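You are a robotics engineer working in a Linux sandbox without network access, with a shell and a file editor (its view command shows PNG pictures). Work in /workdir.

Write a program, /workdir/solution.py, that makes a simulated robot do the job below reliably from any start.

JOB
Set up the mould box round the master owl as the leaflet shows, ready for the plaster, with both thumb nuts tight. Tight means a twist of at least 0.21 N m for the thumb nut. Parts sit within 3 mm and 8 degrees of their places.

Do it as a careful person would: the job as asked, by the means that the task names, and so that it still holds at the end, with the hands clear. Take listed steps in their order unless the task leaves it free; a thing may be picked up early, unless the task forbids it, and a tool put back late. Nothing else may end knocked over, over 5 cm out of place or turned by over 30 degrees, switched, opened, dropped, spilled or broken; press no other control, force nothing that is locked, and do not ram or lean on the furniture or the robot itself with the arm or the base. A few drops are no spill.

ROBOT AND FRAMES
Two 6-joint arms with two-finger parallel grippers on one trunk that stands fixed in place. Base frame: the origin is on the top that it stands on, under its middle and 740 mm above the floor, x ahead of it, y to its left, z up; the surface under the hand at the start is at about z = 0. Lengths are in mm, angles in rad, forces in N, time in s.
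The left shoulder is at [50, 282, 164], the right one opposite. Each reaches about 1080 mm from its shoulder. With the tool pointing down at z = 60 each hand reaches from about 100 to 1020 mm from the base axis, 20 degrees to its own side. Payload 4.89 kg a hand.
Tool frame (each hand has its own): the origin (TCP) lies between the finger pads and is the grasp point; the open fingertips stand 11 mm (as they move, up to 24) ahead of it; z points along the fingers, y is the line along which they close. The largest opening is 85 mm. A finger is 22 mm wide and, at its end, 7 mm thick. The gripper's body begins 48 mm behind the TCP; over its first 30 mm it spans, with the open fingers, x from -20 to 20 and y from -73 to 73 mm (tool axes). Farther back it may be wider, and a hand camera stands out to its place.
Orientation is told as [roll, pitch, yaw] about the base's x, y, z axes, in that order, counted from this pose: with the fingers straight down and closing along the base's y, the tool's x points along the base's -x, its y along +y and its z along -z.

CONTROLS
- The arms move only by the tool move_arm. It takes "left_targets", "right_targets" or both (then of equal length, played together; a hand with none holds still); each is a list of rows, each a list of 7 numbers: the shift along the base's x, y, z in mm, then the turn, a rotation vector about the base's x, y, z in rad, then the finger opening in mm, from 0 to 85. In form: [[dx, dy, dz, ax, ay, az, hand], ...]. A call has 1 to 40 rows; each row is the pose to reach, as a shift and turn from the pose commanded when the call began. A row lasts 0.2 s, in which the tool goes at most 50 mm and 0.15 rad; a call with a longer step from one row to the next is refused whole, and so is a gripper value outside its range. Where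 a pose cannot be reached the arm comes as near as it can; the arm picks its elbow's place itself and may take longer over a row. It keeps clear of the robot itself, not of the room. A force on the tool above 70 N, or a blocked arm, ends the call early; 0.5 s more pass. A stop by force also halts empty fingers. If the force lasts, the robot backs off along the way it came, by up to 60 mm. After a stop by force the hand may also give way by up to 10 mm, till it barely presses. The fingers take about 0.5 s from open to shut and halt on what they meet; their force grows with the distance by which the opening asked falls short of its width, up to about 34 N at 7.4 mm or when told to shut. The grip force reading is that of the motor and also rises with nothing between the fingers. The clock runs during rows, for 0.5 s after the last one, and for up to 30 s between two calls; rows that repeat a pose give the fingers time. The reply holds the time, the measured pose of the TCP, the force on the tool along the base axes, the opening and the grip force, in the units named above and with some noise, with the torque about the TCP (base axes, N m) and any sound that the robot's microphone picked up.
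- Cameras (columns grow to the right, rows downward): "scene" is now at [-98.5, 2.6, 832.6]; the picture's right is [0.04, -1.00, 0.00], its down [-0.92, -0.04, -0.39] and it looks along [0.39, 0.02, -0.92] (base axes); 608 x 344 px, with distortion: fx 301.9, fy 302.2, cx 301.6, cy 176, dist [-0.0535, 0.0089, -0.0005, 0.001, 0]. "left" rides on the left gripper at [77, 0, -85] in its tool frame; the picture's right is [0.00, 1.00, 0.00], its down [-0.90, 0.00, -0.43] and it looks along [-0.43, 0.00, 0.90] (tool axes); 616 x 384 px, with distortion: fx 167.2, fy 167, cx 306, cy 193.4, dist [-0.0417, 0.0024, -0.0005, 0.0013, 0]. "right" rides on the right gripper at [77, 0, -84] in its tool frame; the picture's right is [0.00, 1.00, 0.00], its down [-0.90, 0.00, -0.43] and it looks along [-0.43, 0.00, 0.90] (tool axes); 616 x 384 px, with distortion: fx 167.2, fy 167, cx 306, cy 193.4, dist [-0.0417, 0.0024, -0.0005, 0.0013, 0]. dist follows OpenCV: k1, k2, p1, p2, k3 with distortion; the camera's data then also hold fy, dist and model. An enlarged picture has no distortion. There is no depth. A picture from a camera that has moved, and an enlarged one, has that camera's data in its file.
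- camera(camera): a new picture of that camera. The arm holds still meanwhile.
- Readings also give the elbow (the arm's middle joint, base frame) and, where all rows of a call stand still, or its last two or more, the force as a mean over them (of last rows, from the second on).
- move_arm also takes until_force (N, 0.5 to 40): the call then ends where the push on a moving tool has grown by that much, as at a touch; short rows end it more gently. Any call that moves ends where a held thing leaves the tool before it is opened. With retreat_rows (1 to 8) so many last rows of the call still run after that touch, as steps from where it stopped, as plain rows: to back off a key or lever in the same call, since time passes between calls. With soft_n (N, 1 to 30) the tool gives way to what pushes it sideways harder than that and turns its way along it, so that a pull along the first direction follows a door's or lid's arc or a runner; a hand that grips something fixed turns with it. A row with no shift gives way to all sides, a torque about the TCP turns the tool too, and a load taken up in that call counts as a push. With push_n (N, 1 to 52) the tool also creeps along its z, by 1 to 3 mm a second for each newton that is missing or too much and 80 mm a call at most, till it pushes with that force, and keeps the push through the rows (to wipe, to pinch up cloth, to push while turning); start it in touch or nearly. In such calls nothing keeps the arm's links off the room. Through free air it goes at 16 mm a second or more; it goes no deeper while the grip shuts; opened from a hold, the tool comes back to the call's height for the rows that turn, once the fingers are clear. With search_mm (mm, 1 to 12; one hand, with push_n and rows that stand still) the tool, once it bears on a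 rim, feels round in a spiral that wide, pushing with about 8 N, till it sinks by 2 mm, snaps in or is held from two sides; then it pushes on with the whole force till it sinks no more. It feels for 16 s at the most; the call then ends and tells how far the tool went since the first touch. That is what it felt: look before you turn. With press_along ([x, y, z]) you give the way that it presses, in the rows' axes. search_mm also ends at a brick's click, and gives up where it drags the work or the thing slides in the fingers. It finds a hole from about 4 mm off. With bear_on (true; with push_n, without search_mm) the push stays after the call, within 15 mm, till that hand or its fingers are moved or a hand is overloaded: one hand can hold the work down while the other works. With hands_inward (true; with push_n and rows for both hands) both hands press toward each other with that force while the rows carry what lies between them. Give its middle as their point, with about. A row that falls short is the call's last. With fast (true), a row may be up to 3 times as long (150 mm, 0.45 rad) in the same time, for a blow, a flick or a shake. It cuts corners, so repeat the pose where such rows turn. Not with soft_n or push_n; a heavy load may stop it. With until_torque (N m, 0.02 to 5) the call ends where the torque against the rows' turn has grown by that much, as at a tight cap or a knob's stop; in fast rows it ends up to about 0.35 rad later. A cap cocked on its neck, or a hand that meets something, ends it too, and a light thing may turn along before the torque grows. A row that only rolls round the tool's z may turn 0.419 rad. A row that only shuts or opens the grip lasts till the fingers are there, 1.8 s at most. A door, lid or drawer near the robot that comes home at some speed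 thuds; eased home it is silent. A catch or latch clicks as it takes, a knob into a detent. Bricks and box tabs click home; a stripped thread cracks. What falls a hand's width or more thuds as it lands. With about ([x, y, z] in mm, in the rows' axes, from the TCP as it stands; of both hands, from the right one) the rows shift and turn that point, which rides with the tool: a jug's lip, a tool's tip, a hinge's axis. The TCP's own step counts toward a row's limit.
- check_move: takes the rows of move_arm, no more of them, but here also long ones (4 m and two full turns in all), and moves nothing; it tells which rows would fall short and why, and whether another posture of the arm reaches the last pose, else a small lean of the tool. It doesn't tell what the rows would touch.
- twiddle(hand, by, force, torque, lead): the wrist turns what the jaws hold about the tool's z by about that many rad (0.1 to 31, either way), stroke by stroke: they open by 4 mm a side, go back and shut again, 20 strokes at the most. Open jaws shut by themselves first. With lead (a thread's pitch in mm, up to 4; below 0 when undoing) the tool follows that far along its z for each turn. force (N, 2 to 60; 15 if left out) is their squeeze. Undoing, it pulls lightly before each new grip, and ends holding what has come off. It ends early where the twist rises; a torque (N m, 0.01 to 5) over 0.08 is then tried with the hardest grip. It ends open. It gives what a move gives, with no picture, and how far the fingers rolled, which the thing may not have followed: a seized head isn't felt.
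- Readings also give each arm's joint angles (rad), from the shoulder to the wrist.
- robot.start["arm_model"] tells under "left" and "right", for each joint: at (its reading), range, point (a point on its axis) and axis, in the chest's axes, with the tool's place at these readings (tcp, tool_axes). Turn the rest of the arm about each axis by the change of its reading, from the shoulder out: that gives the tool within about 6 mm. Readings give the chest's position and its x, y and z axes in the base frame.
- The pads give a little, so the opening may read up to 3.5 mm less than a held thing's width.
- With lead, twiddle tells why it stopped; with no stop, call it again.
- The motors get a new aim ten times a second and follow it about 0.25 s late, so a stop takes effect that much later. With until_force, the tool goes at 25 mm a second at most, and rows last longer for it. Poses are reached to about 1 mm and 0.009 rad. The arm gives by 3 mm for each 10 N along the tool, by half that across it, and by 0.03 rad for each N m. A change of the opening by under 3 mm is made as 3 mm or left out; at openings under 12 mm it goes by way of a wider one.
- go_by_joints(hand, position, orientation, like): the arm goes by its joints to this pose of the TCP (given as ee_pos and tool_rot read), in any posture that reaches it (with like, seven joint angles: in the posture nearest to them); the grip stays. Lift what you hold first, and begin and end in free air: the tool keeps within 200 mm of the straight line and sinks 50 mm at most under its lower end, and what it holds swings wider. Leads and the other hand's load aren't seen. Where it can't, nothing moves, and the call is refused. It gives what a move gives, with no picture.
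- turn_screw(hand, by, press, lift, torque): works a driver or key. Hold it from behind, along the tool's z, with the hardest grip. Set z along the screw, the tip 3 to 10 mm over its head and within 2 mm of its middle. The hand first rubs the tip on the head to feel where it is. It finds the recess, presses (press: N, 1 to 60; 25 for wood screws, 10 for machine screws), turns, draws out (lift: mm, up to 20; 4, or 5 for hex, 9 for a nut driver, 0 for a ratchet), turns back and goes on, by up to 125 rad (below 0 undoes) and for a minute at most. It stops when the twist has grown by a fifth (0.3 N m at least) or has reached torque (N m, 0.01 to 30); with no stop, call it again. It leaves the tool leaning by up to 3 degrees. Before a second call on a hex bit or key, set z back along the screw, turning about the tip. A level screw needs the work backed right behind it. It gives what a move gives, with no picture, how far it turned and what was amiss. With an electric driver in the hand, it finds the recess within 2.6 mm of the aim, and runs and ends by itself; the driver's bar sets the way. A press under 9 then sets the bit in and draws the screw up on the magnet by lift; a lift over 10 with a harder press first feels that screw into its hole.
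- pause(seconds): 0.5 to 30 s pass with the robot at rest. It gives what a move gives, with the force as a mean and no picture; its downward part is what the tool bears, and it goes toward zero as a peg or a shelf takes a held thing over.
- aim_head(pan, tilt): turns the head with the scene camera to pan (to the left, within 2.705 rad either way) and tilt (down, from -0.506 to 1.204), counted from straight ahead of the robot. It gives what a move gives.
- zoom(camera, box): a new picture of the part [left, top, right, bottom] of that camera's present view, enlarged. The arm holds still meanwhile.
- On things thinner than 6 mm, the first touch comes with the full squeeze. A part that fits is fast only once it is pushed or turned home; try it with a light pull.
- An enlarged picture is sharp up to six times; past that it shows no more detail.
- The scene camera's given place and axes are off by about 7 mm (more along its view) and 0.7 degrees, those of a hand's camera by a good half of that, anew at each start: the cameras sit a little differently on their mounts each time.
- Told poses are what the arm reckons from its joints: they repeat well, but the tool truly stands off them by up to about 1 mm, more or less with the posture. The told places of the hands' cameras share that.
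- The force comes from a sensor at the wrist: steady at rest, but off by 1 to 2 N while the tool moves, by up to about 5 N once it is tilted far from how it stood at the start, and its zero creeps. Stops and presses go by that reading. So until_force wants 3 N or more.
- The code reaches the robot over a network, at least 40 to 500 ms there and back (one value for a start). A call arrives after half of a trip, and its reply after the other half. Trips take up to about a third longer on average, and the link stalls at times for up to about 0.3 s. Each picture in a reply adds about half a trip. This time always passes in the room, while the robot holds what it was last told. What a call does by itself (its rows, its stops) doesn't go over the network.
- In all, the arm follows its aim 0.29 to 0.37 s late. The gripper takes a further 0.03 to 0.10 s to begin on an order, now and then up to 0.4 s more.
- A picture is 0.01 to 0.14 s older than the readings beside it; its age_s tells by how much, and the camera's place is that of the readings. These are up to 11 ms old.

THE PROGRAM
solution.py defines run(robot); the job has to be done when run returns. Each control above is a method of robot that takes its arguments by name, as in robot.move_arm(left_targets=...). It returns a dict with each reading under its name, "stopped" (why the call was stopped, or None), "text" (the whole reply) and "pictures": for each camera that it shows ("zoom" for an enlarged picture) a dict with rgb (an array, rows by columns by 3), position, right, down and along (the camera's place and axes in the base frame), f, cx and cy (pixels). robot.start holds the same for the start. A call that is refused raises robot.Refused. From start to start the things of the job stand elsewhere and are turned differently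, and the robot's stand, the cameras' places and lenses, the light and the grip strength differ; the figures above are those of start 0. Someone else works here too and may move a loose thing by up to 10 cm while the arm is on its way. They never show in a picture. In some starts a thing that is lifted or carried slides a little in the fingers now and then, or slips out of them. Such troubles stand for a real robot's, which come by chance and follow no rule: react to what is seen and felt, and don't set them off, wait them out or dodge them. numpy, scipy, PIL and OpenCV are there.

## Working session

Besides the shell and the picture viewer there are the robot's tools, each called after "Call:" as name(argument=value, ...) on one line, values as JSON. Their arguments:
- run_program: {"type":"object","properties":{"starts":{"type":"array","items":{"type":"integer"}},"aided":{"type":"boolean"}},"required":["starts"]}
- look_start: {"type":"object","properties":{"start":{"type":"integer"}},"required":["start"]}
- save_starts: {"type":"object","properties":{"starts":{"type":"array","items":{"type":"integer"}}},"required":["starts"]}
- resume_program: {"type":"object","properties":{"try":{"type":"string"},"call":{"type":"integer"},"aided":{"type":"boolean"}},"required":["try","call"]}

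Start 0 reads:
time: 0.0
left_ee_pos: [501.0, 254.0, 336.1]
left_tool_rot: [0.0, -0.002, 0.002]
left_force: [0.0, 0.0, 0.0]
left_ft_torque: [0.0, 0.0, 0.0]
left_grip_width: 85.3
left_gripper_force: 0.1
left_joint angles: [0.072, -0.096, 0.0, 1.689, 1.595, 1.571, 0.073]
left_elbow: [19.1, 416.1, 587.1]
right_ee_pos: [525.8, -195.4, 350.9]
right_tool_rot: [0.0, 0.0, 0.0]
right_force: [0.0, 0.0, 0.0]
right_ft_torque: [0.0, 0.0, 0.0]
right_grip_width: 85.3
right_gripper_force: 0.0
right_joint angles: [0.187, 0.017, 0.0, 1.543, 1.56, 1.571, 0.187]
right_elbow: [65.9, -412.1, 588.9]
chest position: [-0.2, 0.0, 164.0]
chest axes: [[1.0, 0.0, 0.0], [0.0, 1.0, 0.0], [0.0, 0.0, 1.0]]
head pan, tilt: [0.042, 1.168]
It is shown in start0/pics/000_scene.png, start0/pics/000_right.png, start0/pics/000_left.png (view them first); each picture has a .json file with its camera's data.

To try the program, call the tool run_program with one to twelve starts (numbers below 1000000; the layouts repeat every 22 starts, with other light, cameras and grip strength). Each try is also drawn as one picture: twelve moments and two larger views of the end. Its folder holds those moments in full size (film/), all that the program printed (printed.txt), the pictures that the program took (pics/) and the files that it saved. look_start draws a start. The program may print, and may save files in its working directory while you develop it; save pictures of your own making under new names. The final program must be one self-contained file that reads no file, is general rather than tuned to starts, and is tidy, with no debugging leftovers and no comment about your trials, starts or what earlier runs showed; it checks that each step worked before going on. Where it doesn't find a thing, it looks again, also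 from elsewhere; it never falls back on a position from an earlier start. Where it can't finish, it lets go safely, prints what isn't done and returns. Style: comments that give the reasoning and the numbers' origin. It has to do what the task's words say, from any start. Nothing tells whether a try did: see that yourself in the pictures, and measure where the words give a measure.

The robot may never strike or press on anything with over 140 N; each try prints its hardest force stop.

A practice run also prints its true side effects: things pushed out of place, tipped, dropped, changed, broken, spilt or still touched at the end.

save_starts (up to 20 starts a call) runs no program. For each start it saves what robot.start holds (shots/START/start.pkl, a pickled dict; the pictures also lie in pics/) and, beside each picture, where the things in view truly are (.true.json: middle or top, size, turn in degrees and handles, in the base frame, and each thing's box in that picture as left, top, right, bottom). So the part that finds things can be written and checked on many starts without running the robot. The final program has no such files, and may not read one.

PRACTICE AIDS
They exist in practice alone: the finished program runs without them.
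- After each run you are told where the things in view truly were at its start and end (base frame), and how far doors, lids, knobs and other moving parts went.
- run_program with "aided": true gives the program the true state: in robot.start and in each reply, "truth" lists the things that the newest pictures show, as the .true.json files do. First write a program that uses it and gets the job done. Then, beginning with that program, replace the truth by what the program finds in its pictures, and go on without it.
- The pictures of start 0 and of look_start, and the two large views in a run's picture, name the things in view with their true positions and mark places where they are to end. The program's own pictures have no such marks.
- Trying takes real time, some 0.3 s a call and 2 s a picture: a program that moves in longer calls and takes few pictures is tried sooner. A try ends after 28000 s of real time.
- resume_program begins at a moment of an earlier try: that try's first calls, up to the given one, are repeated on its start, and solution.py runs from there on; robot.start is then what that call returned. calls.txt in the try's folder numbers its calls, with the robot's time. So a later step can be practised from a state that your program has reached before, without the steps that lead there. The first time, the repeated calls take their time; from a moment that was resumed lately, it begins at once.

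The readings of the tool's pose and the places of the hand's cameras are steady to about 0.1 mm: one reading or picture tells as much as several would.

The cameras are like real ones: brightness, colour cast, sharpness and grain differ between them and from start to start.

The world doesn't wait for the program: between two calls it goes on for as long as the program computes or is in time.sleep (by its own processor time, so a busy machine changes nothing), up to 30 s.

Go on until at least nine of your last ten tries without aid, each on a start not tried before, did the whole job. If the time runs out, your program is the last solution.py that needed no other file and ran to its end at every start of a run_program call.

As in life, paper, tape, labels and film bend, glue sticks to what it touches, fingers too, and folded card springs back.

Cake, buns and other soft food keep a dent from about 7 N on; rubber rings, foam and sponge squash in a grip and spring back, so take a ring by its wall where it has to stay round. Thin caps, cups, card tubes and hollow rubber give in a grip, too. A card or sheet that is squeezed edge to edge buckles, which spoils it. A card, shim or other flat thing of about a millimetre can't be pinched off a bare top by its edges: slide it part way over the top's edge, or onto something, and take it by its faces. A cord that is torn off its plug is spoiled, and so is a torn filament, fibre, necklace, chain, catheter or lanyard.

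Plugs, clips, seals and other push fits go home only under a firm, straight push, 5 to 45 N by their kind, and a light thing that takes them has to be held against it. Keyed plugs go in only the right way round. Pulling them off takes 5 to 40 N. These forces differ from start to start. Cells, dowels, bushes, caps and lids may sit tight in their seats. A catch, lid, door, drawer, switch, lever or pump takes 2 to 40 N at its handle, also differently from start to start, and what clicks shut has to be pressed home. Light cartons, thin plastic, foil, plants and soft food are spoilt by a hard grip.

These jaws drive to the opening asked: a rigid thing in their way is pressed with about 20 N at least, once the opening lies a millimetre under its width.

```bash
cd /workdir; ls -laR . | head -50; cat start0/pics/*.json; nproc; python3 -V
```

```text
.:
total 16
drwxr-xr-x  4 agent agent 4096 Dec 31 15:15 .
drwxr-xr-x 22 root  root  4096 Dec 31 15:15 ..
drwxr-xr-x  2 agent agent 4096 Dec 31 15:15 pics
drwxr-xr-x  3 agent agent 4096 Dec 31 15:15 start0

./pics:
total 8
drwxr-xr-x 2 agent agent 4096 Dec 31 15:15 .
drwxr-xr-x 4 agent agent 4096 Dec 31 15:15 ..

./start0:
total 12
drwxr-xr-x 3 agent agent 4096 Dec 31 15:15 .
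drwxr-xr-x 4 agent agent 4096 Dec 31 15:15 ..
drwxr-xr-x 2 agent agent 4096 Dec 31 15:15 pics

./start0/pics:
total 960
drwxr-xr-x 2 agent agent   4096 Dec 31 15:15 .
drwxr-xr-x 3 agent agent   4096 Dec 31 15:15 ..
-rw-r--r-- 1 agent agent    272 Jan  1  1970 000_left.json
-rw-r--r-- 1 agent agent 345365 Jan  1  1970 000_left.png
-rw-r--r-- 1 agent agent    271 Jan  1  1970 000_right.json
-rw-r--r-- 1 agent agent 329967 Jan  1  1970 000_right.png
-rw-r--r-- 1 agent agent    271 Jan  1  1970 000_scene.json
-rw-r--r-- 1 agent agent 279366 Jan  1  1970 000_scene.png
{"position": [424.7, 254.7, 420.6], "right": [-0.0031, 1.0, -0.0012], "down": [0.9015, 0.0034, 0.4328], "along": [0.4328, 0.0003, -0.9015], "f": 167.2, "cx": 306.0, "cy": 193.4, "fy": 167.0, "dist": [-0.0417, 0.0024, -0.0005, 0.0013, 0], "model": "radial", "age_s": 0.108}{"position": [448.1, -195.1, 435.6], "right": [-0.0013, 1.0, -0.0007], "down": [0.9024, 0.0015, 0.4309], "along": [0.4309, -0.0, -0.9024], "f": 167.2, "cx": 306.0, "cy": 193.4, "fy": 167.0, "dist": [-0.0417, 0.0024, -0.0005, 0.0013, 0], "model": "radial", "age_s": 0.104}{"position": [-98.5, 2.6, 832.6], "right": [0.0416, -0.9991, 0.0], "down": [-0.9189, -0.0382, -0.3927], "along": [0.3924, 0.0163, -0.9197], "f": 301.9, "cx": 301.6, "cy": 176.0, "fy": 302.2, "dist": [-0.0535, 0.0089, -0.0005, 0.001, 0], "model": "radial", "age_s": 0.089}2
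Python 3.13.15
```

View /workdir/start0/pics/000_scene.png

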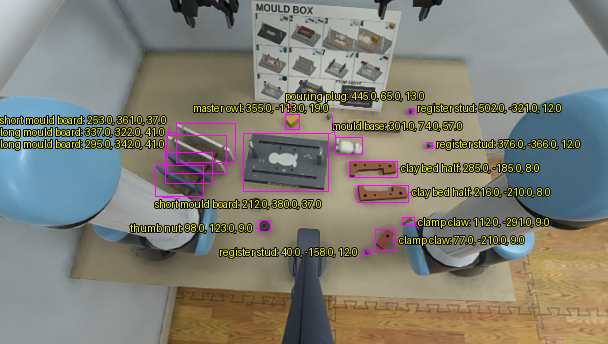

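View /workdir/start0/pics/000_right.png

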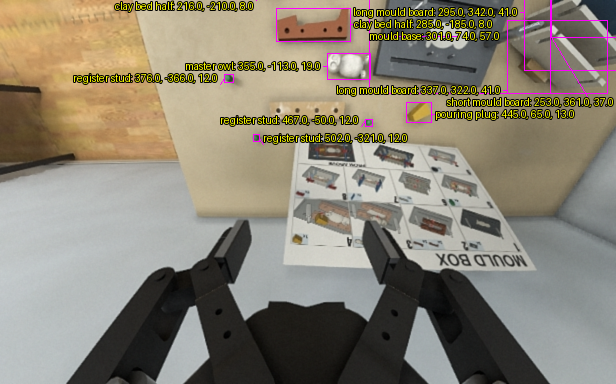

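View /workdir/start0/pics/000_left.png

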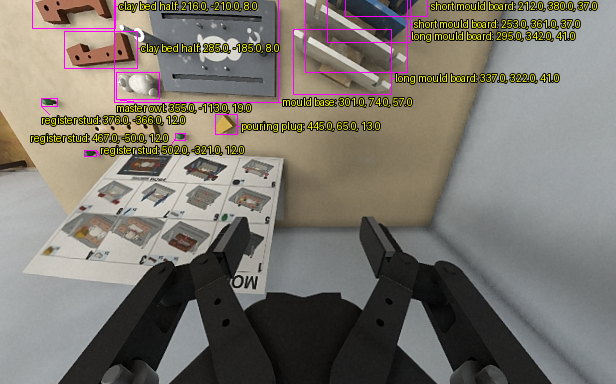

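```bash
cd /workdir; cat > solution.py <<'EOF'
import numpy as np
from PIL import Image
def run(robot):
    print({k:(v if k not in('pictures',) else list(v)) for k,v in robot.start.items()})
    def z(name,box,cam='scene'):
        r=robot.zoom(camera=cam,box=box)
        p=r['pictures']['zoom']
        print(name,p['rgb'].shape,{k:v for k,v in p.items() if k!='rgb'})
        Image.fromarray(p['rgb']).save(name+'.png')
    r=robot.aim_head(pan=0.0,tilt=0.85)
    print(r['text'])
    r=robot.camera(camera='scene')
    Image.fromarray(r['pictures']['scene']['rgb']).save('a.png')
    r=robot.aim_head(pan=0.042,tilt=1.168)
    z('l0',[240,0,410,120])
    z('l1',[245,0,330,60])
    z('l2',[315,0,400,60])
    z('l3',[245,50,330,115])
    z('l4',[315,50,400,115])
    z('b',[235,120,340,200])
    z('r',[145,110,250,205])
    z('c',[325,130,425,210])
    z('d',[345,200,425,265])
EOF
```

```text
(no output)
```

Call:
run_program(starts=[0], aided=true)

```text
start 0: the program ran to its end; ended at 5 s after 12 calls; force stops 0; side effects: none; picture: runs/001_start0/film.png
truly, at the start (base frame, mm): mould base middle [301.0, 74.0, 57.0], turned -94.0 degrees; long mould board middle [295.0, 342.0, 41.0], turned -115.0 degrees; short mould board middle [212.0, 380.0, 37.0], turned -115.0 degrees; long mould board middle [337.0, 322.0, 41.0], turned -115.0 degrees; short mould board middle [253.0, 361.0, 37.0], turned -115.0 degrees; clay bed half middle [216.0, -210.0, 8.0], turned -83.0 degrees; clay bed half middle [285.0, -185.0, 8.0], turned -89.0 degrees; master owl middle [355.0, -113.0, 19.0], turned 82.0 degrees; pouring plug middle [445.0, 65.0, 13.0], turned 127.0 degrees; register stud middle [40.0, -158.0, 12.0], turned -24.0 degrees;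 register stud middle [502.0, -321.0, 12.0], turned -68.0 degrees; register stud middle [376.0, -366.0, 12.0], turned 93.0 degrees; register stud middle [467.0, -50.0, 12.0], turned -55.0 degrees; clamp claw middle [112.0, -291.0, 9.0], turned 42.0 degrees; clamp claw middle [77.0, -210.0, 9.0], turned -37.0 degrees; thumb nut middle [98.0, 123.0, 9.0], turned -179.0 degrees
truly, at the end (base frame, mm): mould base middle [301.0, 74.0, 57.0], turned -94.0 degrees; long mould board middle [295.0, 342.0, 41.0], turned -115.0 degrees; short mould board middle [212.0, 380.0, 37.0], turned -115.0 degrees; long mould board middle [337.0, 322.0, 41.0], turned -115.0 degrees; short mould board middle [253.0, 361.0, 37.0], turned -115.0 degrees; clay bed half middle [216.0, -210.0, 8.0], turned -83.0 degrees; clay bed half middle [285.0, -185.0, 8.0], turned -89.0 degrees; master owl middle [355.0, -113.0, 19.0], turned 82.0 degrees; pouring plug middle [445.0, 65.0, 13.0], turned 127.0 degrees; register stud middle [40.0, -158.0, 12.0], turned -24.0 degrees; register stud middle [502.0, -321.0, 12.0], turned -68.0 degrees; register stud middle [376.0, -366.0, 12.0], turned 93.0 degrees; register stud middle [467.0, -50.0, 12.0], turned -55.0 degrees; clamp claw middle [112.0, -291.0, 9.0], turned 42.0 degrees; clamp claw middle [77.0, -210.0, 9.0], turned -37.0 degrees; thumb nut middle [98.0, 123.0, 9.0], turned -179.0 degrees
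dth: 85.3
right_gripper_force: 0.0
right_joint angles: [0.187, 0.017, 0.0, 1.543, 1.56, 1.571, 0.187]
right_elbow: [65.9, -412.1, 588.9]
chest position: [-0.2, 0.0, 164.0]
chest axes: [[1.0, 0.0, 0.0], [0.0, 1.0, 0.0], [0.0, 0.0, 1.0]]
head pan, tilt: [0.002, 0.85]
l0 (346, 608, 3) {'position': array([-98.6,   2.6, 832.5]), 'right': array([ 0.0416, -0.9991,  0.    ]), 'down': array([-0.9194, -0.0383, -0.3916]), 'along': array([ 0.3912,  0.0163, -0.9202]), 'f': 842.8, 'cx': 237.2, 'cy': 502.0, 'age_s': 0.089}
l1 (346, 608, 3) {'position': array([-98.6,   2.6, 832.5]), 'right': array([ 0.0416, -0.9991,  0.    ]), 'down': array([-0.9194, -0.0383, -0.3915]), 'along': array([ 0.3912,  0.0163, -0.9202]), 'f': 1670.4, 'cx': 384.3, 'cy': 991.6, 'age_s': 0.115}
l2 (346, 608, 3) {'position': array([-98.6,   2.6, 832.5]), 'right': array([ 0.0416, -0.9991,  0.    ]), 'down': array([-0.9194, -0.0383, -0.3915]), 'along': array([ 0.3912,  0.0163, -0.9202]), 'f': 1658.9, 'cx': -9.1, 'cy': 987.1, 'age_s': 0.117}
l3 (346, 608, 3) {'position': array([-98.6,   2.6, 832.5]), 'right': array([ 0.0416, -0.9991,  0.    ]), 'down': array([-0.9194, -0.0383, -0.3915]), 'along': array([ 0.3912,  0.0163, -0.9202]), 'f': 1576.2, 'cx': 378.6, 'cy': 664.4, 'age_s': 0.109}
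l4 (346, 608, 3) {'position': array([-98.6,   2.6, 832.5]), 'right': array([ 0.0416, -0.9991,  0.    ]), 'down': array([-0.9194, -0.0383, -0.3915]), 'along': array([ 0.3912,  0.0163, -0.9202]), 'f': 1570.1, 'cx': 9.7, 'cy': 663.1, 'age_s': 0.087}
b (346, 608, 3) {'position': array([-98.6,   2.6, 832.5]), 'right': array([ 0.0416, -0.9991,  0.    ]), 'down': array([-0.9194, -0.0383, -0.3915]), 'along': array([ 0.3912,  0.0163, -0.9202]), 'f': 1300.2, 'cx': 365.3, 'cy': 242.0, 'age_s': 0.093}
r (346, 608, 3) {'position': array([-98.6,   2.6, 832.5]), 'right': array([ 0.0416, -0.9991,  0.    ]), 'down': array([-0.9194, -0.0383, -0.3915]), 'along': array([ 0.3912,  0.0163, -0.9202]), 'f': 1080.6, 'cx': 681.8, 'cy': 239.9, 'age_s': 0.105}
c (346, 608, 3) {'position': array([-98.6,   2.6, 832.5]), 'right': array([ 0.0416, -0.9991,  0.    ]), 'down': array([-0.9194, -0.0383, -0.3915]), 'along': array([ 0.3912,  0.0163, -0.9202]), 'f': 1294.6, 'cx': -13.2, 'cy': 198.5, 'age_s': 0.107}
d (346, 608, 3) {'position': array([-98.6,   2.6, 832.5]), 'right': array([ 0.0416, -0.9991,  0.    ]), 'down': array([-0.9194, -0.0383, -0.3915]), 'along': array([ 0.3912,  0.0163, -0.9202]), 'f': 1578.3, 'cx': -136.3, 'cy': -125.7, 'age_s': 0.11}
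```

```bash
cd /workdir/runs/001_start0; ls -R . | head -80; cat printed.txt | head -c 9000
```

```text
.:
a.png
b.png
c.png
calls.txt
d.png
film
film.png
l0.png
l1.png
l2.png
l3.png
l4.png
pics
printed.txt
r.png
solution.py

./film:
00_0s.png
01_0s.png
02_0s.png
03_1s.png
04_1s.png
05_1s.png
06_1s.png
07_1s.png
08_1s.png
09_5s.png
10_5s.png
11_5s.png

./pics:
000_left.json
000_left.png
000_right.json
000_right.png
000_scene.json
000_scene.png
002_scene.json
002_scene.png
004_zoom.json
004_zoom.png
005_zoom.json
005_zoom.png
006_zoom.json
006_zoom.png
007_zoom.json
007_zoom.png
008_zoom.json
008_zoom.png
009_zoom.json
009_zoom.png
010_zoom.json
010_zoom.png
011_zoom.json
011_zoom.png
012_zoom.json
012_zoom.png
{'stopped': None, 'text': 'time: 0.0\nleft_ee_pos: [501.0, 254.0, 336.1]\nleft_tool_rot: [0.0, -0.002, 0.002]\nleft_force: [0.0, 0.0, 0.0]\nleft_ft_torque: [0.0, 0.0, 0.0]\nleft_grip_width: 85.3\nleft_gripper_force: 0.1\nleft_joint angles: [0.072, -0.096, 0.0, 1.689, 1.595, 1.571, 0.073]\nleft_elbow: [19.1, 416.1, 587.1]\nright_ee_pos: [525.8, -195.4, 350.9]\nright_tool_rot: [0.0, 0.0, 0.0]\nright_force: [0.0, 0.0, 0.0]\nright_ft_torque: [0.0, 0.0, 0.0]\nright_grip_width: 85.3\nright_gripper_force: 0.0\nright_joint angles: [0.187, 0.017, 0.0, 1.543, 1.56, 1.571, 0.187]\nright_elbow: [65.9, -412.1, 588.9]\nchest position: [-0.2, 0.0, 164.0]\nchest axes: [[1.0, 0.0, 0.0], [0.0, 1.0, 0.0], [0.0, 0.0, 1.0]]\nhead pan, tilt: [0.042, 1.168]', 'time': 0.0, 'left_ee_pos': [501.0, 254.0, 336.1], 'left_tool_rot': [0.0, -0.002, 0.002], 'left_force': [0.0, 0.0, 0.0], 'left_ft_torque': [0.0, 0.0, 0.0], 'left_grip_width': 85.3, 'left_gripper_force': 0.1, 'left_joint angles': [0.072, -0.096, 0.0, 1.689, 1.595, 1.571, 0.073], 'left_elbow': [19.1, 416.1, 587.1], 'right_ee_pos': [525.8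, -195.4, 350.9], 'right_tool_rot': [0.0, 0.0, 0.0], 'right_force': [0.0, 0.0, 0.0], 'right_ft_torque': [0.0, 0.0, 0.0], 'right_grip_width': 85.3, 'right_gripper_force': 0.0, 'right_joint angles': [0.187, 0.017, 0.0, 1.543, 1.56, 1.571, 0.187], 'right_elbow': [65.9, -412.1, 588.9], 'chest position': [-0.2, 0.0, 164.0], 'chest axes': [[1.0, 0.0, 0.0], [0.0, 1.0, 0.0], [0.0, 0.0, 1.0]], 'head pan, tilt': [0.042, 1.168], 'truth': [{'name': 'mould base', 'centre': [301.0, 74.0, 57.0], 'size': [240.0, 156.0, 114.0], 'yaw': -94.0, 'tilt': 0, 'foot_top_z': [0.0, 114.0]}, {'name': 'long mould board', 'centre': [295.0, 342.0, 41.0], 'size': [190.0, 8.0, 70.0], 'yaw': -115.0, 'tilt': 0, 'foot_top_z': [6.0, 76.0]}, {'name': 'short mould board', 'centre': [212.0, 380.0, 37.0], 'size': [140.0, 8.0, 62.0], 'yaw': -115.0, 'tilt': 0, 'foot_top_z': [6.0, 68.0]}, {'name': 'long mould board', 'centre': [337.0, 322.0, 41.0], 'size': [190.0, 8.0, 70.0], 'yaw': -115.0, 'tilt': 0, 'foot_top_z': [6.0, 76.0]}, {'name': 'short mould board', 'centre': [253.0, 361.0, 37.0], 'size': [140.0, 8.0, 62.0], 'yaw': -115.0, 'tilt': 0, 'foot_top_z': [6.0, 68.0]}, {'name': 'clay bed half', 'centre': [216.0, -210.0, 8.0], 'size': [138.0, 45.0, 16.0], 'yaw': -83.0, 'tilt': 0, 'foot_top_z': [0.0, 16.0]}, {'name': 'clay bed half', 'centre': [285.0, -185.0, 8.0], 'size': [138.0, 45.0, 16.0], 'yaw': -89.0, 'tilt': 0, 'foot_top_z': [0.0, 16.0]}, {'name': 'master owl', 'centre': [355.0, -113.0, 19.0], 'size': [83.0, 42.0, 39.0], 'yaw': 82.0, 'tilt': 0, 'foot_top_z': [0.0, 39.0]}, {'name': 'pouring plug', 'centre': [445.0, 65.0, 13.0], 'size': [37.0, 30.0, 26.0], 'yaw': 127.0, 'tilt': 0, 'foot_top_z': [0.0, 26.0]}, {'name': 'register stud', 'centre': [40.0, -158.0, 12.0], 'size': [15.0, 15.0, 24.0], 'yaw': -24.0, 'tilt':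 0, 'foot_top_z': [0.0, 24.0]}, {'name': 'register stud', 'centre': [502.0, -321.0, 12.0], 'size': [15.0, 15.0, 24.0], 'yaw': -68.0, 'tilt': 0, 'foot_top_z': [0.0, 24.0]}, {'name': 'register stud', 'centre': [376.0, -366.0, 12.0], 'size': [15.0, 15.0, 24.0], 'yaw': 93.0, 'tilt': 0, 'foot_top_z': [0.0, 24.0]}, {'name': 'register stud', 'centre': [467.0, -50.0, 12.0], 'size': [15.0, 15.0, 24.0], 'yaw': -55.0, 'tilt': 0, 'foot_top_z': [0.0, 24.0]}, {'name': 'clamp claw', 'centre': [112.0, -291.0, 9.0], 'size': [54.0, 24.0, 17.0], 'yaw': 42.0, 'tilt': 0, 'foot_top_z': [0.0, 17.0]}, {'name': 'clamp claw', 'centre': [77.0, -210.0, 9.0], 'size': [54.0, 24.0, 17.0], 'yaw': -37.0, 'tilt': 0, 'foot_top_z': [0.0, 17.0]}, {'name': 'thumb nut', 'centre': [98.0, 123.0, 9.0], 'size': [30.0, 30.0, 17.0], 'yaw': -179.0, 'tilt': 0, 'foot_top_z': [0.0, 17.0]}], 'pictures': ['scene', 'right', 'left'], 'arm_model': {'left': {'at': [0.07173, -0.09564, 0.0, 1.68983, 1.5961, 1.57062, 0.07365], 'range': [[-2.96706, 2.96706], [-1.65806, 1.95477], [0.0, 0.0], [0.03491, 2.86234], [-1.15192, 4.76475], [-2.96706, 2.96706], [-3.05433, 3.05433]], 'point': [[60.0, 420.0, 0.0], [50.1, 282.4, 0.0], [50.1, 282.4, 0.0], [19.0, 415.9, 423.1], [409.9, 387.8, 413.9], [400.8, 261.1, 413.9], [500.7, 253.9, 314.1]], 'axis': [[0.0, 0.0, -1.0], [0.0717, 0.9974, 0.0], [0.0, 0.0, 0.0], [0.0717, 0.9974, 0.0], [-0.0717, -0.9974, 0.0], [0.9974, -0.0717, 0.0018], [-0.0018, 0.0003, 1.0]], 'slides': [False, False, False, False, False, False, False], 'tcp': [501.0, 253.9, 172.0], 'tool_axes': [[-1.0, -0.0019, -0.0018], [-0.0019, 1.0, -0.0003], [0.0018, -0.0003, -1.0]]}, 'right': {'at': [0.1871, 0.01763, 0.0, 1.5427, 1.56032, 1.57045, 0.18727], 'range': [[-2.96706, 2.96706], [-1.65806, 1.95477], [0.0, 0.0], [0.03491, 2.86234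], [-1.15192, 4.76475], [-2.96706, 2.96706], [-3.05433, 3.05433]], 'point': [[60.0, -420.0, 0.0], [34.3, -284.4, 0.0], [34.3, -284.4, 0.0], [66.1, -411.7, 425.0], [451.2, -338.8, 429.0], [427.6, -214.0, 429.0], [525.8, -195.4, 329.0]], 'axis': [[0.0, 0.0, 1.0], [-0.1861, 0.9825, 0.0], [0.0, 0.0, 0.0], [-0.1861, 0.9825, 0.0], [0.1861, -0.9825, 0.0], [-0.9825, -0.1861, 0.0001], [-0.0001, 0.0003, -1.0]], 'slides': [False, False, False, False, False, False, False], 'tcp': [525.8, -195.3, 187.0], 'tool_axes': [[-1.0, 0.0001, 0.0001], [0.0001, 1.0, 0.0003], [-0.0001, 0.0003, -1.0]]}}}
time: 1.3
left_ee_pos: [501.0, 254.0, 336.1]
left_tool_rot: [0.0, -0.002, 0.002]
left_force: [0.0, -0.2, -0.1]
left_ft_torque: [0.03, 0.0, 0.0]
left_grip_width: 85.3
left_gripper_force: 0.0
left_joint angles: [0.072, -0.096, 0.0, 1.689, 1.595, 1.571, 0.073]
left_elbow: [19.1, 416.1, 587.1]
right_ee_pos: [525.8, -195.4, 350.9]
right_tool_rot: [0.0, 0.0, 0.0]
right_force: [0.1, 0.2, -0.1]
right_ft_torque: [-0.02, 0.01, 0.0]
right_grip_width: 85.3
right_gripper_force: 0.0
right_joint angles: [0.187, 0.017, 0.0, 1.543, 1.56, 1.571, 0.187]
right_elbow: [65.9, -412.1, 588.9]
chest position: [-0.2, 0.0, 164.0]
chest axes: [[1.0, 0.0, 0.0], [0.0, 1.0, 0.0], [0.0, 0.0, 1.0]]
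head pan, tilt: [0.002, 0.85]
l0 (346, 608, 3) {'position': array([-98.6,   2.6, 832.5]), 'right': array([ 0.0416, -0.9991,  0.    ]), 'down': array([-0.9194, -0.0383, -0.3916]), 'along': array([ 0.3912,  0.0163, -0.9202]), 'f': 842.8, 'cx': 237.2, 'cy': 502.0, 'age_s': 0.089}
l1 (346, 608, 3) {'position': array([-98.6,   2.6, 832.5]), 'right': array([ 0.0416, -0.9991,  0.    ]), 'down': array([-0.9194, -0.0383, -0.3915]), 'along': array([ 0.3912,  0.0163, -0.9202]), 'f': 1670.4, 'cx': 384.3, 'cy': 991.6, 'age_s': 0.115}
l2 (346, 608, 3) {'position': array([-98.6,   2.6, 832.5]), 'right': array([ 0.0416, -0.9991,  0.    ]), 'down': array([-0.9194, -0.0383, -0.3915]), 'along': array([ 0.3912,  0.0163, -0.9202]), 'f': 1658.9, 'cx': -9.1, 'cy': 987.1, 'age_s': 0.117}
l3 (346, 608, 3) {'position': array([-98.6,   2.6, 832.5]), 'right': array([ 0.0416, -0.9991,  0.    ]), 'down': array([-0.9194, -0.0383, -0.3915]), 'along': array([ 0.3912,  0.0163, -0.9202]), 'f': 1576.2, 'cx': 378.6, 'cy': 664.4, 'age_s': 0.109}
l4 (346, 608, 3) {'position': array([-98.6,   2.6, 832.5]), 'right': array([ 0.0416, -0.9991,  0.    ]), 'down': array([-0.9194, -0.0383, -0.3915]), 'along': array([ 0.3912,  0.0163, -0.9202]), 'f': 1570.1, 'cx': 9.7, 'cy': 663.1, 'age_s': 0.087}
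b (346, 608, 3) {'position': array([-98.6,   2.6, 832.5]), 'right': array([ 0.0416, -0.9991,  0.    ]), 'down': array([-0.9194, -0.0383, -0.3915]), 'along': array([ 0.3912,  0.0163, -0.9202]), 'f': 1300.2, 'cx': 365.3, 'cy': 242.0, 'age_s': 0.093}
r (346, 608, 3) {'position': array([-98.6,   2.6, 832.5]), 'right': array([ 0.0416, -0.9991,  0.    ]), 'down': array([-0.9194, -0.0383, -0.3915]), 'along': array([ 0.3912,  0.0163, -0.9202]), 'f': 1080.6, 'cx': 681.8, 'cy': 239.9, 'age_s': 0.105}
c (346, 608, 3) {'position': array([-98.6,   2.6, 832.5]), 'right': array([ 0.0416, -0.9991,  0.    ]), 'down': array([-0.9194, -0.0383, -0.3915]), 'along': array([ 0.3912,  0.0163, -0.9202]), 'f': 1294.6, 'cx': -13.2, 'cy': 198.5, 'age_s': 0.107}
d (346, 608, 3) {'position': array([-98.6,   2.6, 832.5]), 'right': array([ 0.0416, -0.9991,  0.    ]), 'down': array([-0.9194, -0.0383, -0.3915]), 'along': array([ 0.3912,  0.0163, -0.9202]), 'f': 1578.3, 'cx': -136.3, 'cy': -125.7, 'age_s': 0.11}
```

View /workdir/runs/001_start0/l0.png

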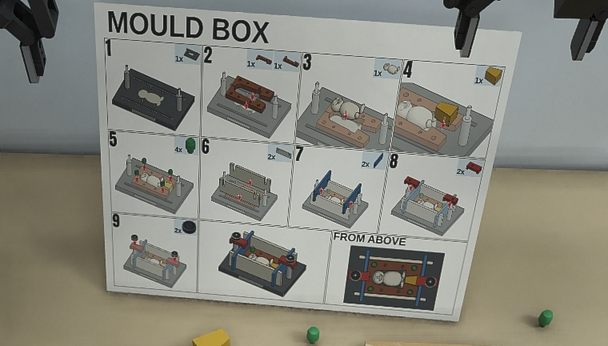

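```bash
cd /workdir/runs/001_start0; python3 -c "
from PIL import Image
def m(ns,o):
    ims=[Image.open(n+'.png') for n in ns]
    W=Image.new('RGB',(1216,692))
    for i,im in enumerate(ims): W.paste(im,((i%2)*608,(i//2)*346))
    W.resize((1824,1038),Image.LANCZOS).save(o)
m(['l1','l2','l3','l4'],'/tmp/L.png');m(['b','r','c','d'],'/tmp/P.png')"
```

```text
(no output)
```

View /tmp/L.png

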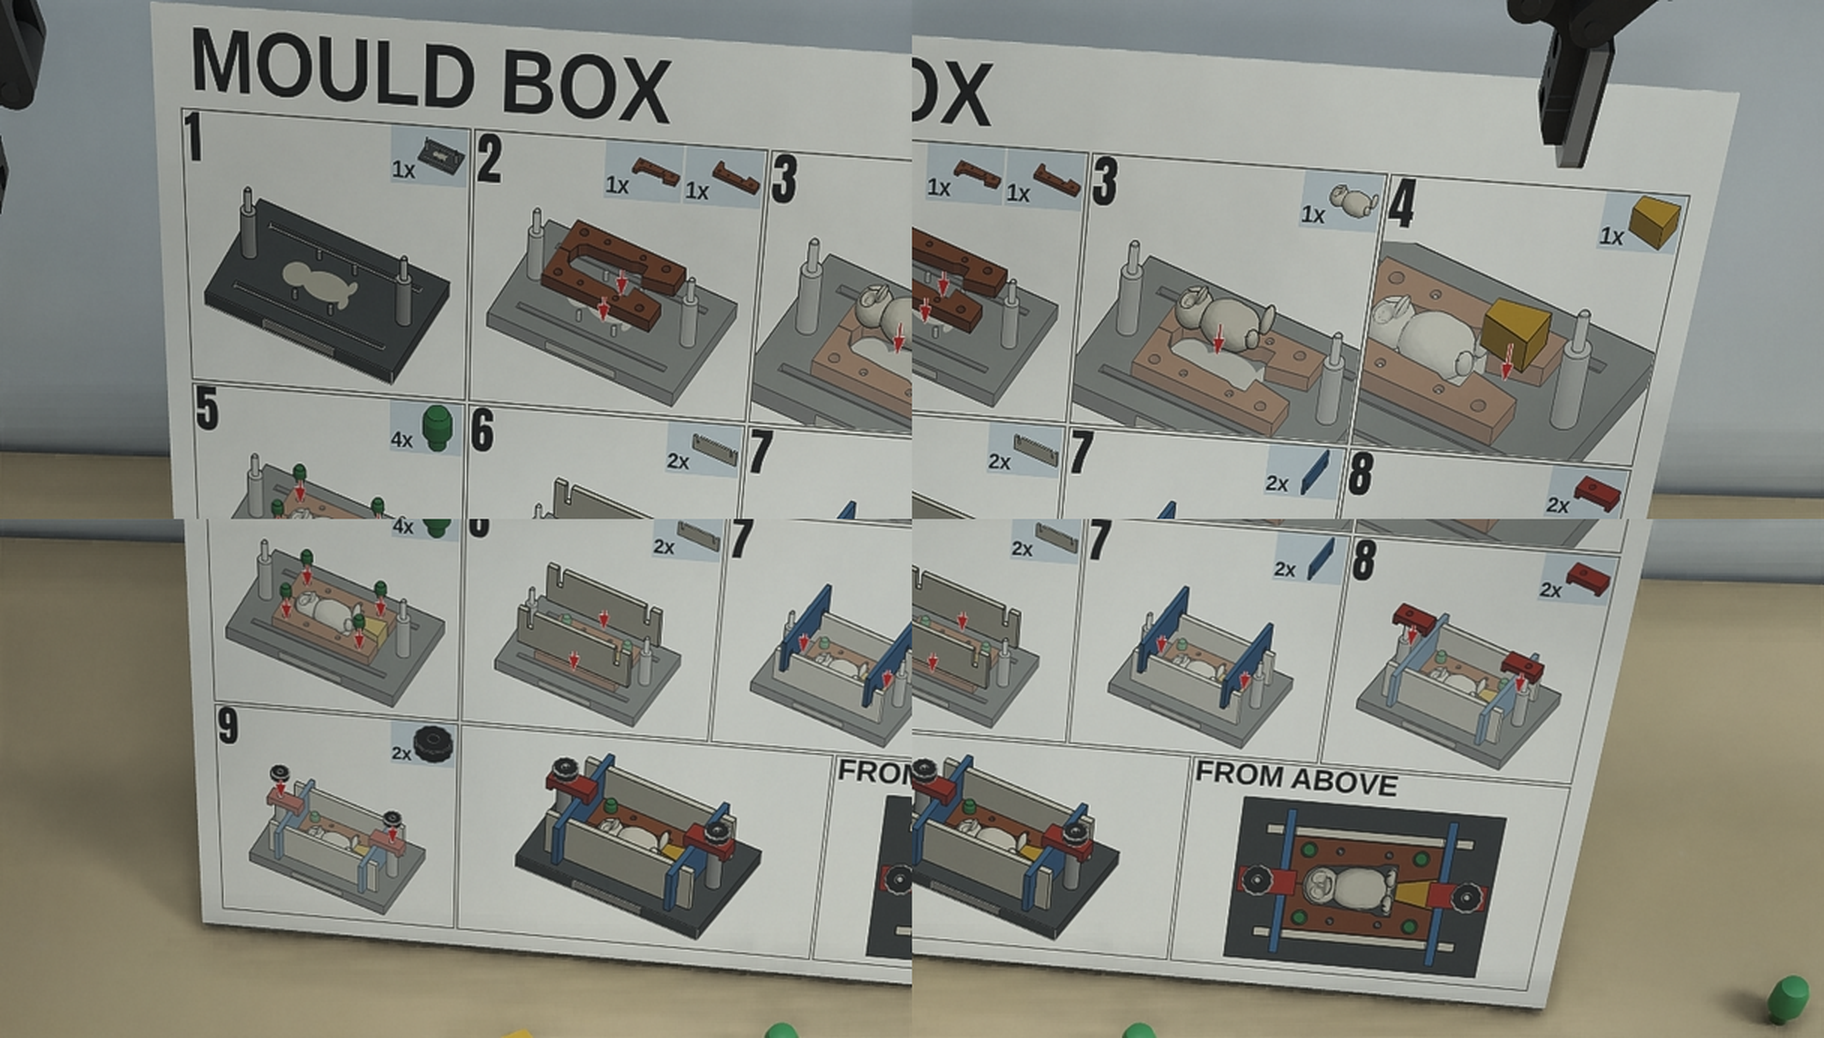

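View /tmp/P.png

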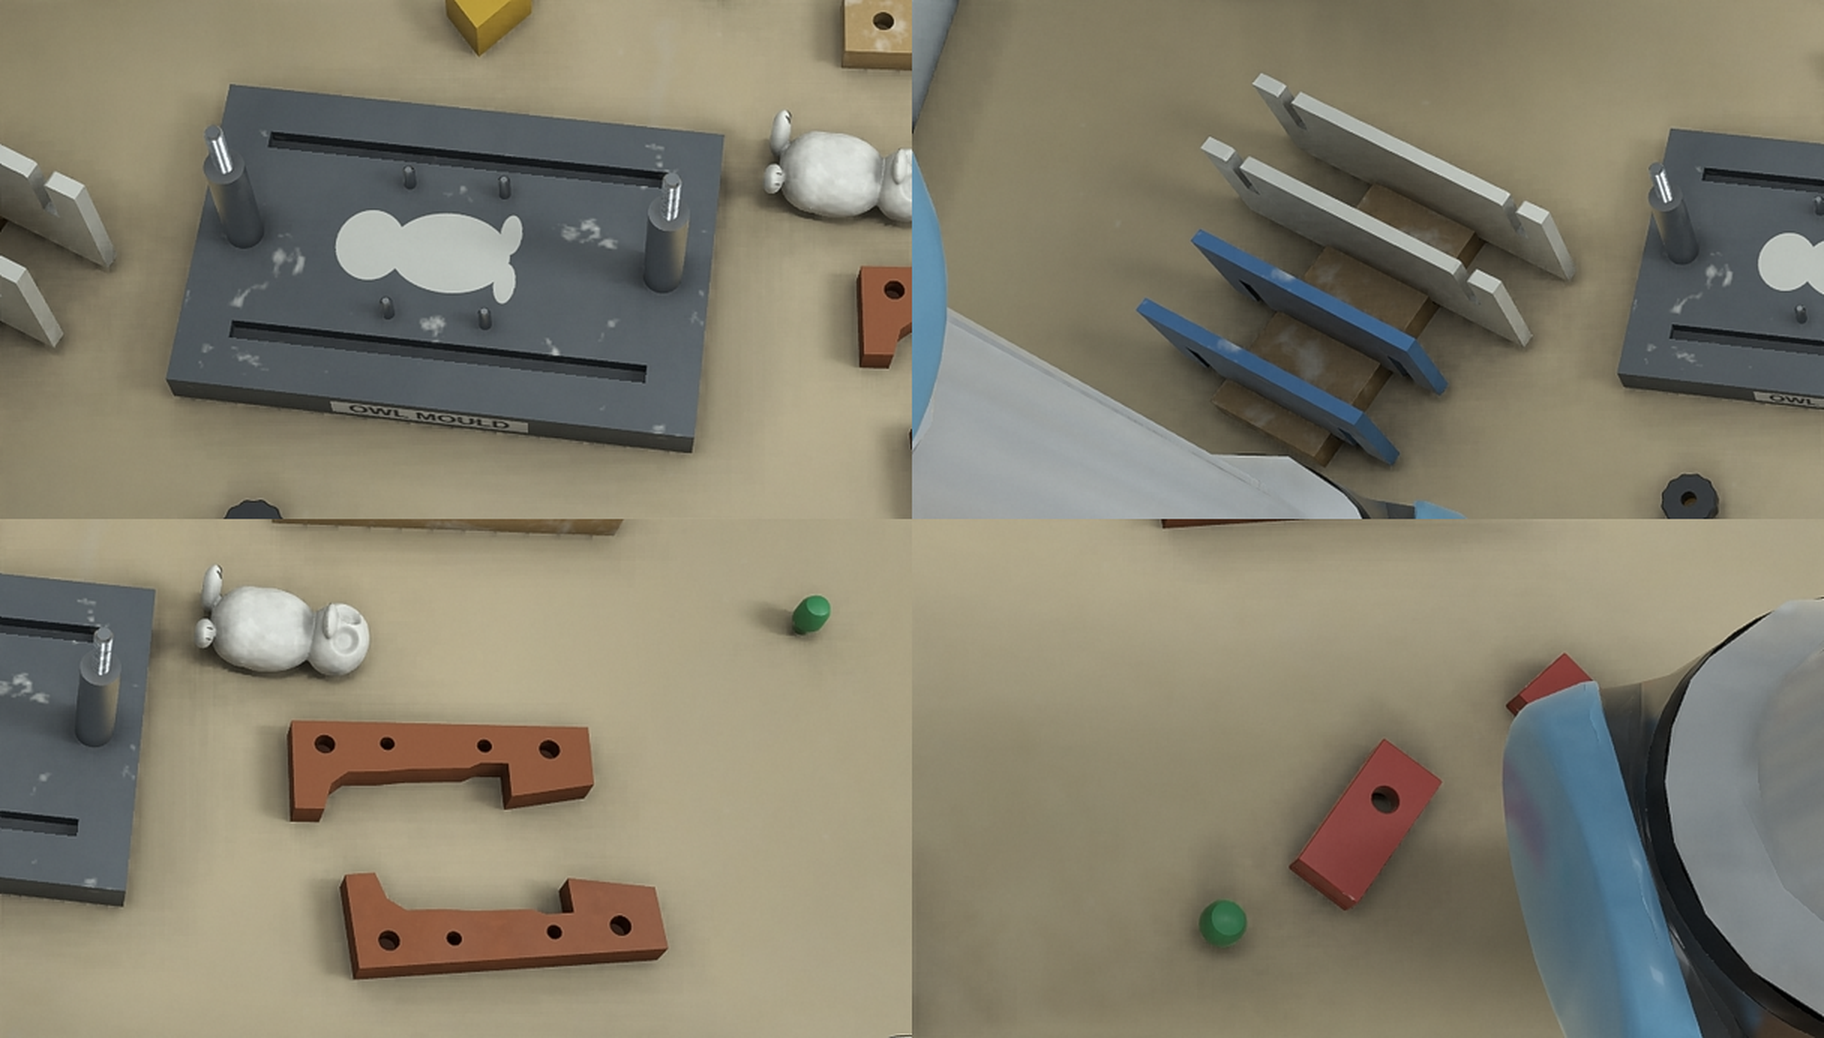

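View /workdir/runs/001_start0/film.png

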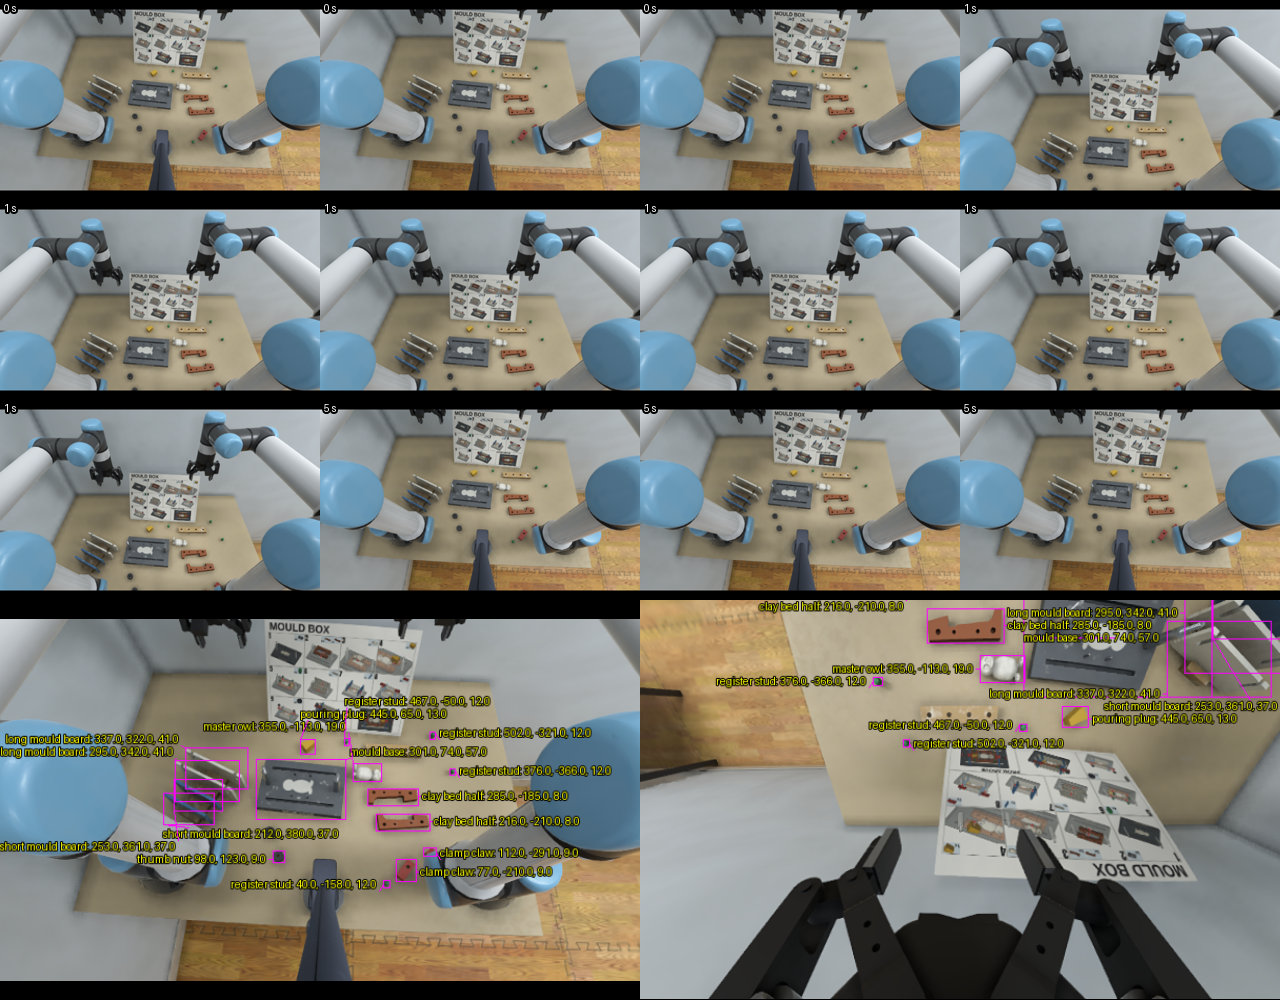

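Call:
save_starts(starts=[0,1,2,3,4,5,6,7,8,9,10,11])

```text
shots/0: start.pkl, pics/000_scene.true.json, pics/000_right.true.json, pics/000_left.true.json
shots/1: start.pkl, pics/000_scene.true.json, pics/000_right.true.json, pics/000_left.true.json
shots/2: start.pkl, pics/000_scene.true.json, pics/000_right.true.json, pics/000_left.true.json
shots/3: start.pkl, pics/000_scene.true.json, pics/000_right.true.json, pics/000_left.true.json
shots/4: start.pkl, pics/000_scene.true.json, pics/000_right.true.json, pics/000_left.true.json
shots/5: start.pkl, pics/000_scene.true.json, pics/000_right.true.json, pics/000_left.true.json
shots/6: start.pkl, pics/000_scene.true.json, pics/000_right.true.json, pics/000_left.true.json
shots/7: start.pkl, pics/000_scene.true.json, pics/000_right.true.json, pics/000_left.true.json
shots/8: start.pkl, pics/000_scene.true.json, pics/000_right.true.json, pics/000_left.true.json
shots/9: start.pkl, pics/000_scene.true.json, pics/000_right.true.json, pics/000_left.true.json
shots/10: start.pkl, pics/000_scene.true.json, pics/000_right.true.json, pics/000_left.true.json
shots/11: start.pkl, pics/000_scene.true.json, pics/000_right.true.json, pics/000_left.true.json
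```

```bash
cd /workdir; cat shots/0/pics/000_scene.true.json | head -c 1500; python3 -c "
from PIL import Image
import pickle,json
for k in range(2):
    W=Image.new('RGB',(1216,344*3))
    for i in range(6):
        s=k*6+i
        d=pickle.load(open(f'shots/{s}/start.pkl','rb'))
        W.paste(Image.fromarray(d['pictures']['scene']['rgb']),((i%2)*608,(i//2)*344))
    W.resize((1824,1548),Image.LANCZOS).save(f'/tmp/S{k}.png')
for s in range(12):
    d=pickle.load(open(f'shots/{s}/start.pkl','rb'))
    print(s,d['left_ee_pos'],d['right_ee_pos'],d['chest position'],d['head pan, tilt'],d['pictures']['scene']['position'],d['pictures']['scene']['f'],d['pictures']['left']['f'],d['pictures']['scene']['rgb'].shape,d['pictures']['left']['rgb'].shape)
"
```

```text
{"time_s": 0.0, "things": [{"name": "mould base", "centre": [301.0, 74.0, 57.0], "size": [240.0, 156.0, 114.0], "yaw": -94.0, "tilt": 0, "foot_top_z": [0.0, 114.0], "box": [243, 133, 328, 191]}, {"name": "long mould board", "centre": [295.0, 342.0, 41.0], "size": [190.0, 8.0, 70.0], "yaw": -115.0, "tilt": 0, "foot_top_z": [6.0, 76.0], "box": [167, 135, 226, 173]}, {"name": "short mould board", "centre": [212.0, 380.0, 37.0], "size": [140.0, 8.0, 62.0], "yaw": -115.0, "tilt": 0, "foot_top_z": [6.0, 68.0], "box": [155, 165, 203, 196]}, {"name": "long mould board", "centre": [337.0, 322.0, 41.0], "size": [190.0, 8.0, 70.0], "yaw": -115.0, "tilt": 0, "foot_top_z": [6.0, 76.0], "box": [176, 123, 235, 162]}, {"name": "short mould board", "centre": [253.0, 361.0, 37.0], "size": [140.0, 8.0, 62.0], "yaw": -115.0, "tilt": 0, "foot_top_z": [6.0, 68.0], "box": [165, 152, 212, 183]}, {"name": "clay bed half", "centre": [216.0, -210.0, 8.0], "size": [138.0, 45.0, 16.0], "yaw": -83.0, "tilt": 0, "foot_top_z": [0.0, 16.0], "box":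 [357, 185, 408, 202]}, {"name": "clay bed half", "centre": [285.0, -185.0, 8.0], "size": [138.0, 45.0, 16.0], "yaw": -89.0, "tilt": 0, "foot_top_z": [0.0, 16.0], "box": [349, 161, 397, 177]}, {"name": "master owl", "centre": [355.0, -113.0, 19.0], "size": [83.0, 42.0, 39.0], "yaw": 82.0, "tilt": 0, "foot_top_z": [0.0, 39.0], "box": [335, 137, 362, 154]}, {"name": "pouring plug", "centre": [445.0, 65.0, 13.0], "size": [37.0, 30.0, 26.0], "yaw": 127.0, "tilt": 0, "fo0 [501.0, 254.0, 336.1] [525.8, -195.4, 350.9] [-0.2, 0.0, 164.0] [0.042, 1.168] [-98.5   2.6 832.6] 301.9 167.2 (344, 608, 3) (384, 616, 3)
1 [639.1, 459.9, 306.0] [555.9, -74.7, 256.5] [-0.0, 0.1, 164.0] [0.019, 1.175] [-99.1   1.2 832.1] 284.5 167.2 (344, 608, 3) (384, 616, 3)
2 [558.6, 55.2, 342.4] [520.3, -375.9, 278.4] [0.2, 0.0, 164.1] [-0.082, 1.173] [-99.   -5.1 832.2] 272.2 167.2 (344, 608, 3) (384, 616, 3)
3 [558.4, 298.7, 281.4] [521.6, -207.1, 345.1] [-0.1, -0.0, 163.8] [0.159, 1.061] [-91.2  11.  839.5] 258.6 167.2 (344, 608, 3) (384, 616, 3)
4 [551.3, 102.8, 338.9] [538.0, -296.2, 252.0] [0.1, -0.0, 164.0] [0.045, 1.141] [-96.5   2.8 834.2] 299.2 167.2 (344, 608, 3) (384, 616, 3)
5 [523.1, 203.4, 253.9] [500.1, -254.4, 337.8] [-0.2, -0.0, 163.9] [-0.106, 1.115] [-94.7  -7.1 835.8] 278.2 167.2 (344, 608, 3) (384, 616, 3)
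6 [546.7, 124.9, 309.7] [491.4, -270.4, 335.6] [-0.0, -0.2, 164.0] [-0.361, 1.079] [-95.9 -24.1 838.3] 249.3 167.2 (344, 608, 3) (384, 616, 3)
7 [596.4, 427.9, 263.9] [557.3, -64.9, 255.5] [-0.0, 0.1, 163.9] [0.176, 1.175] [-100.    10.7  832.1] 267.7 167.2 (344, 608, 3) (384, 616, 3)
8 [560.5, 26.1, 245.3] [506.2, -480.4, 301.0] [0.1, -0.0, 164.1] [-0.106, 1.133] [-96.1  -6.8 834.8] 290.5 167.2 (344, 608, 3) (384, 616, 3)
9 [606.4, 107.4, 247.8] [604.9, -438.0, 264.8] [-0.2, 0.2, 164.0] [-0.208, 1.124] [-96.5 -13.4 835.3] 309.8 167.2 (344, 608, 3) (384, 616, 3)
10 [557.6, 58.6, 271.2] [631.1, -443.0, 320.7] [-0.1, 0.2, 164.0] [-0.087, 1.162] [-98.3  -5.4 832.9] 306.4 167.2 (344, 608, 3) (384, 616, 3)
11 [560.7, 296.5, 298.7] [618.8, -291.1, 261.6] [-0.1, 0.1, 164.1] [-0.283, 1.201] [-103.5  -16.4  830.6] 257.8 167.2 (344, 608, 3) (384, 616, 3)
```

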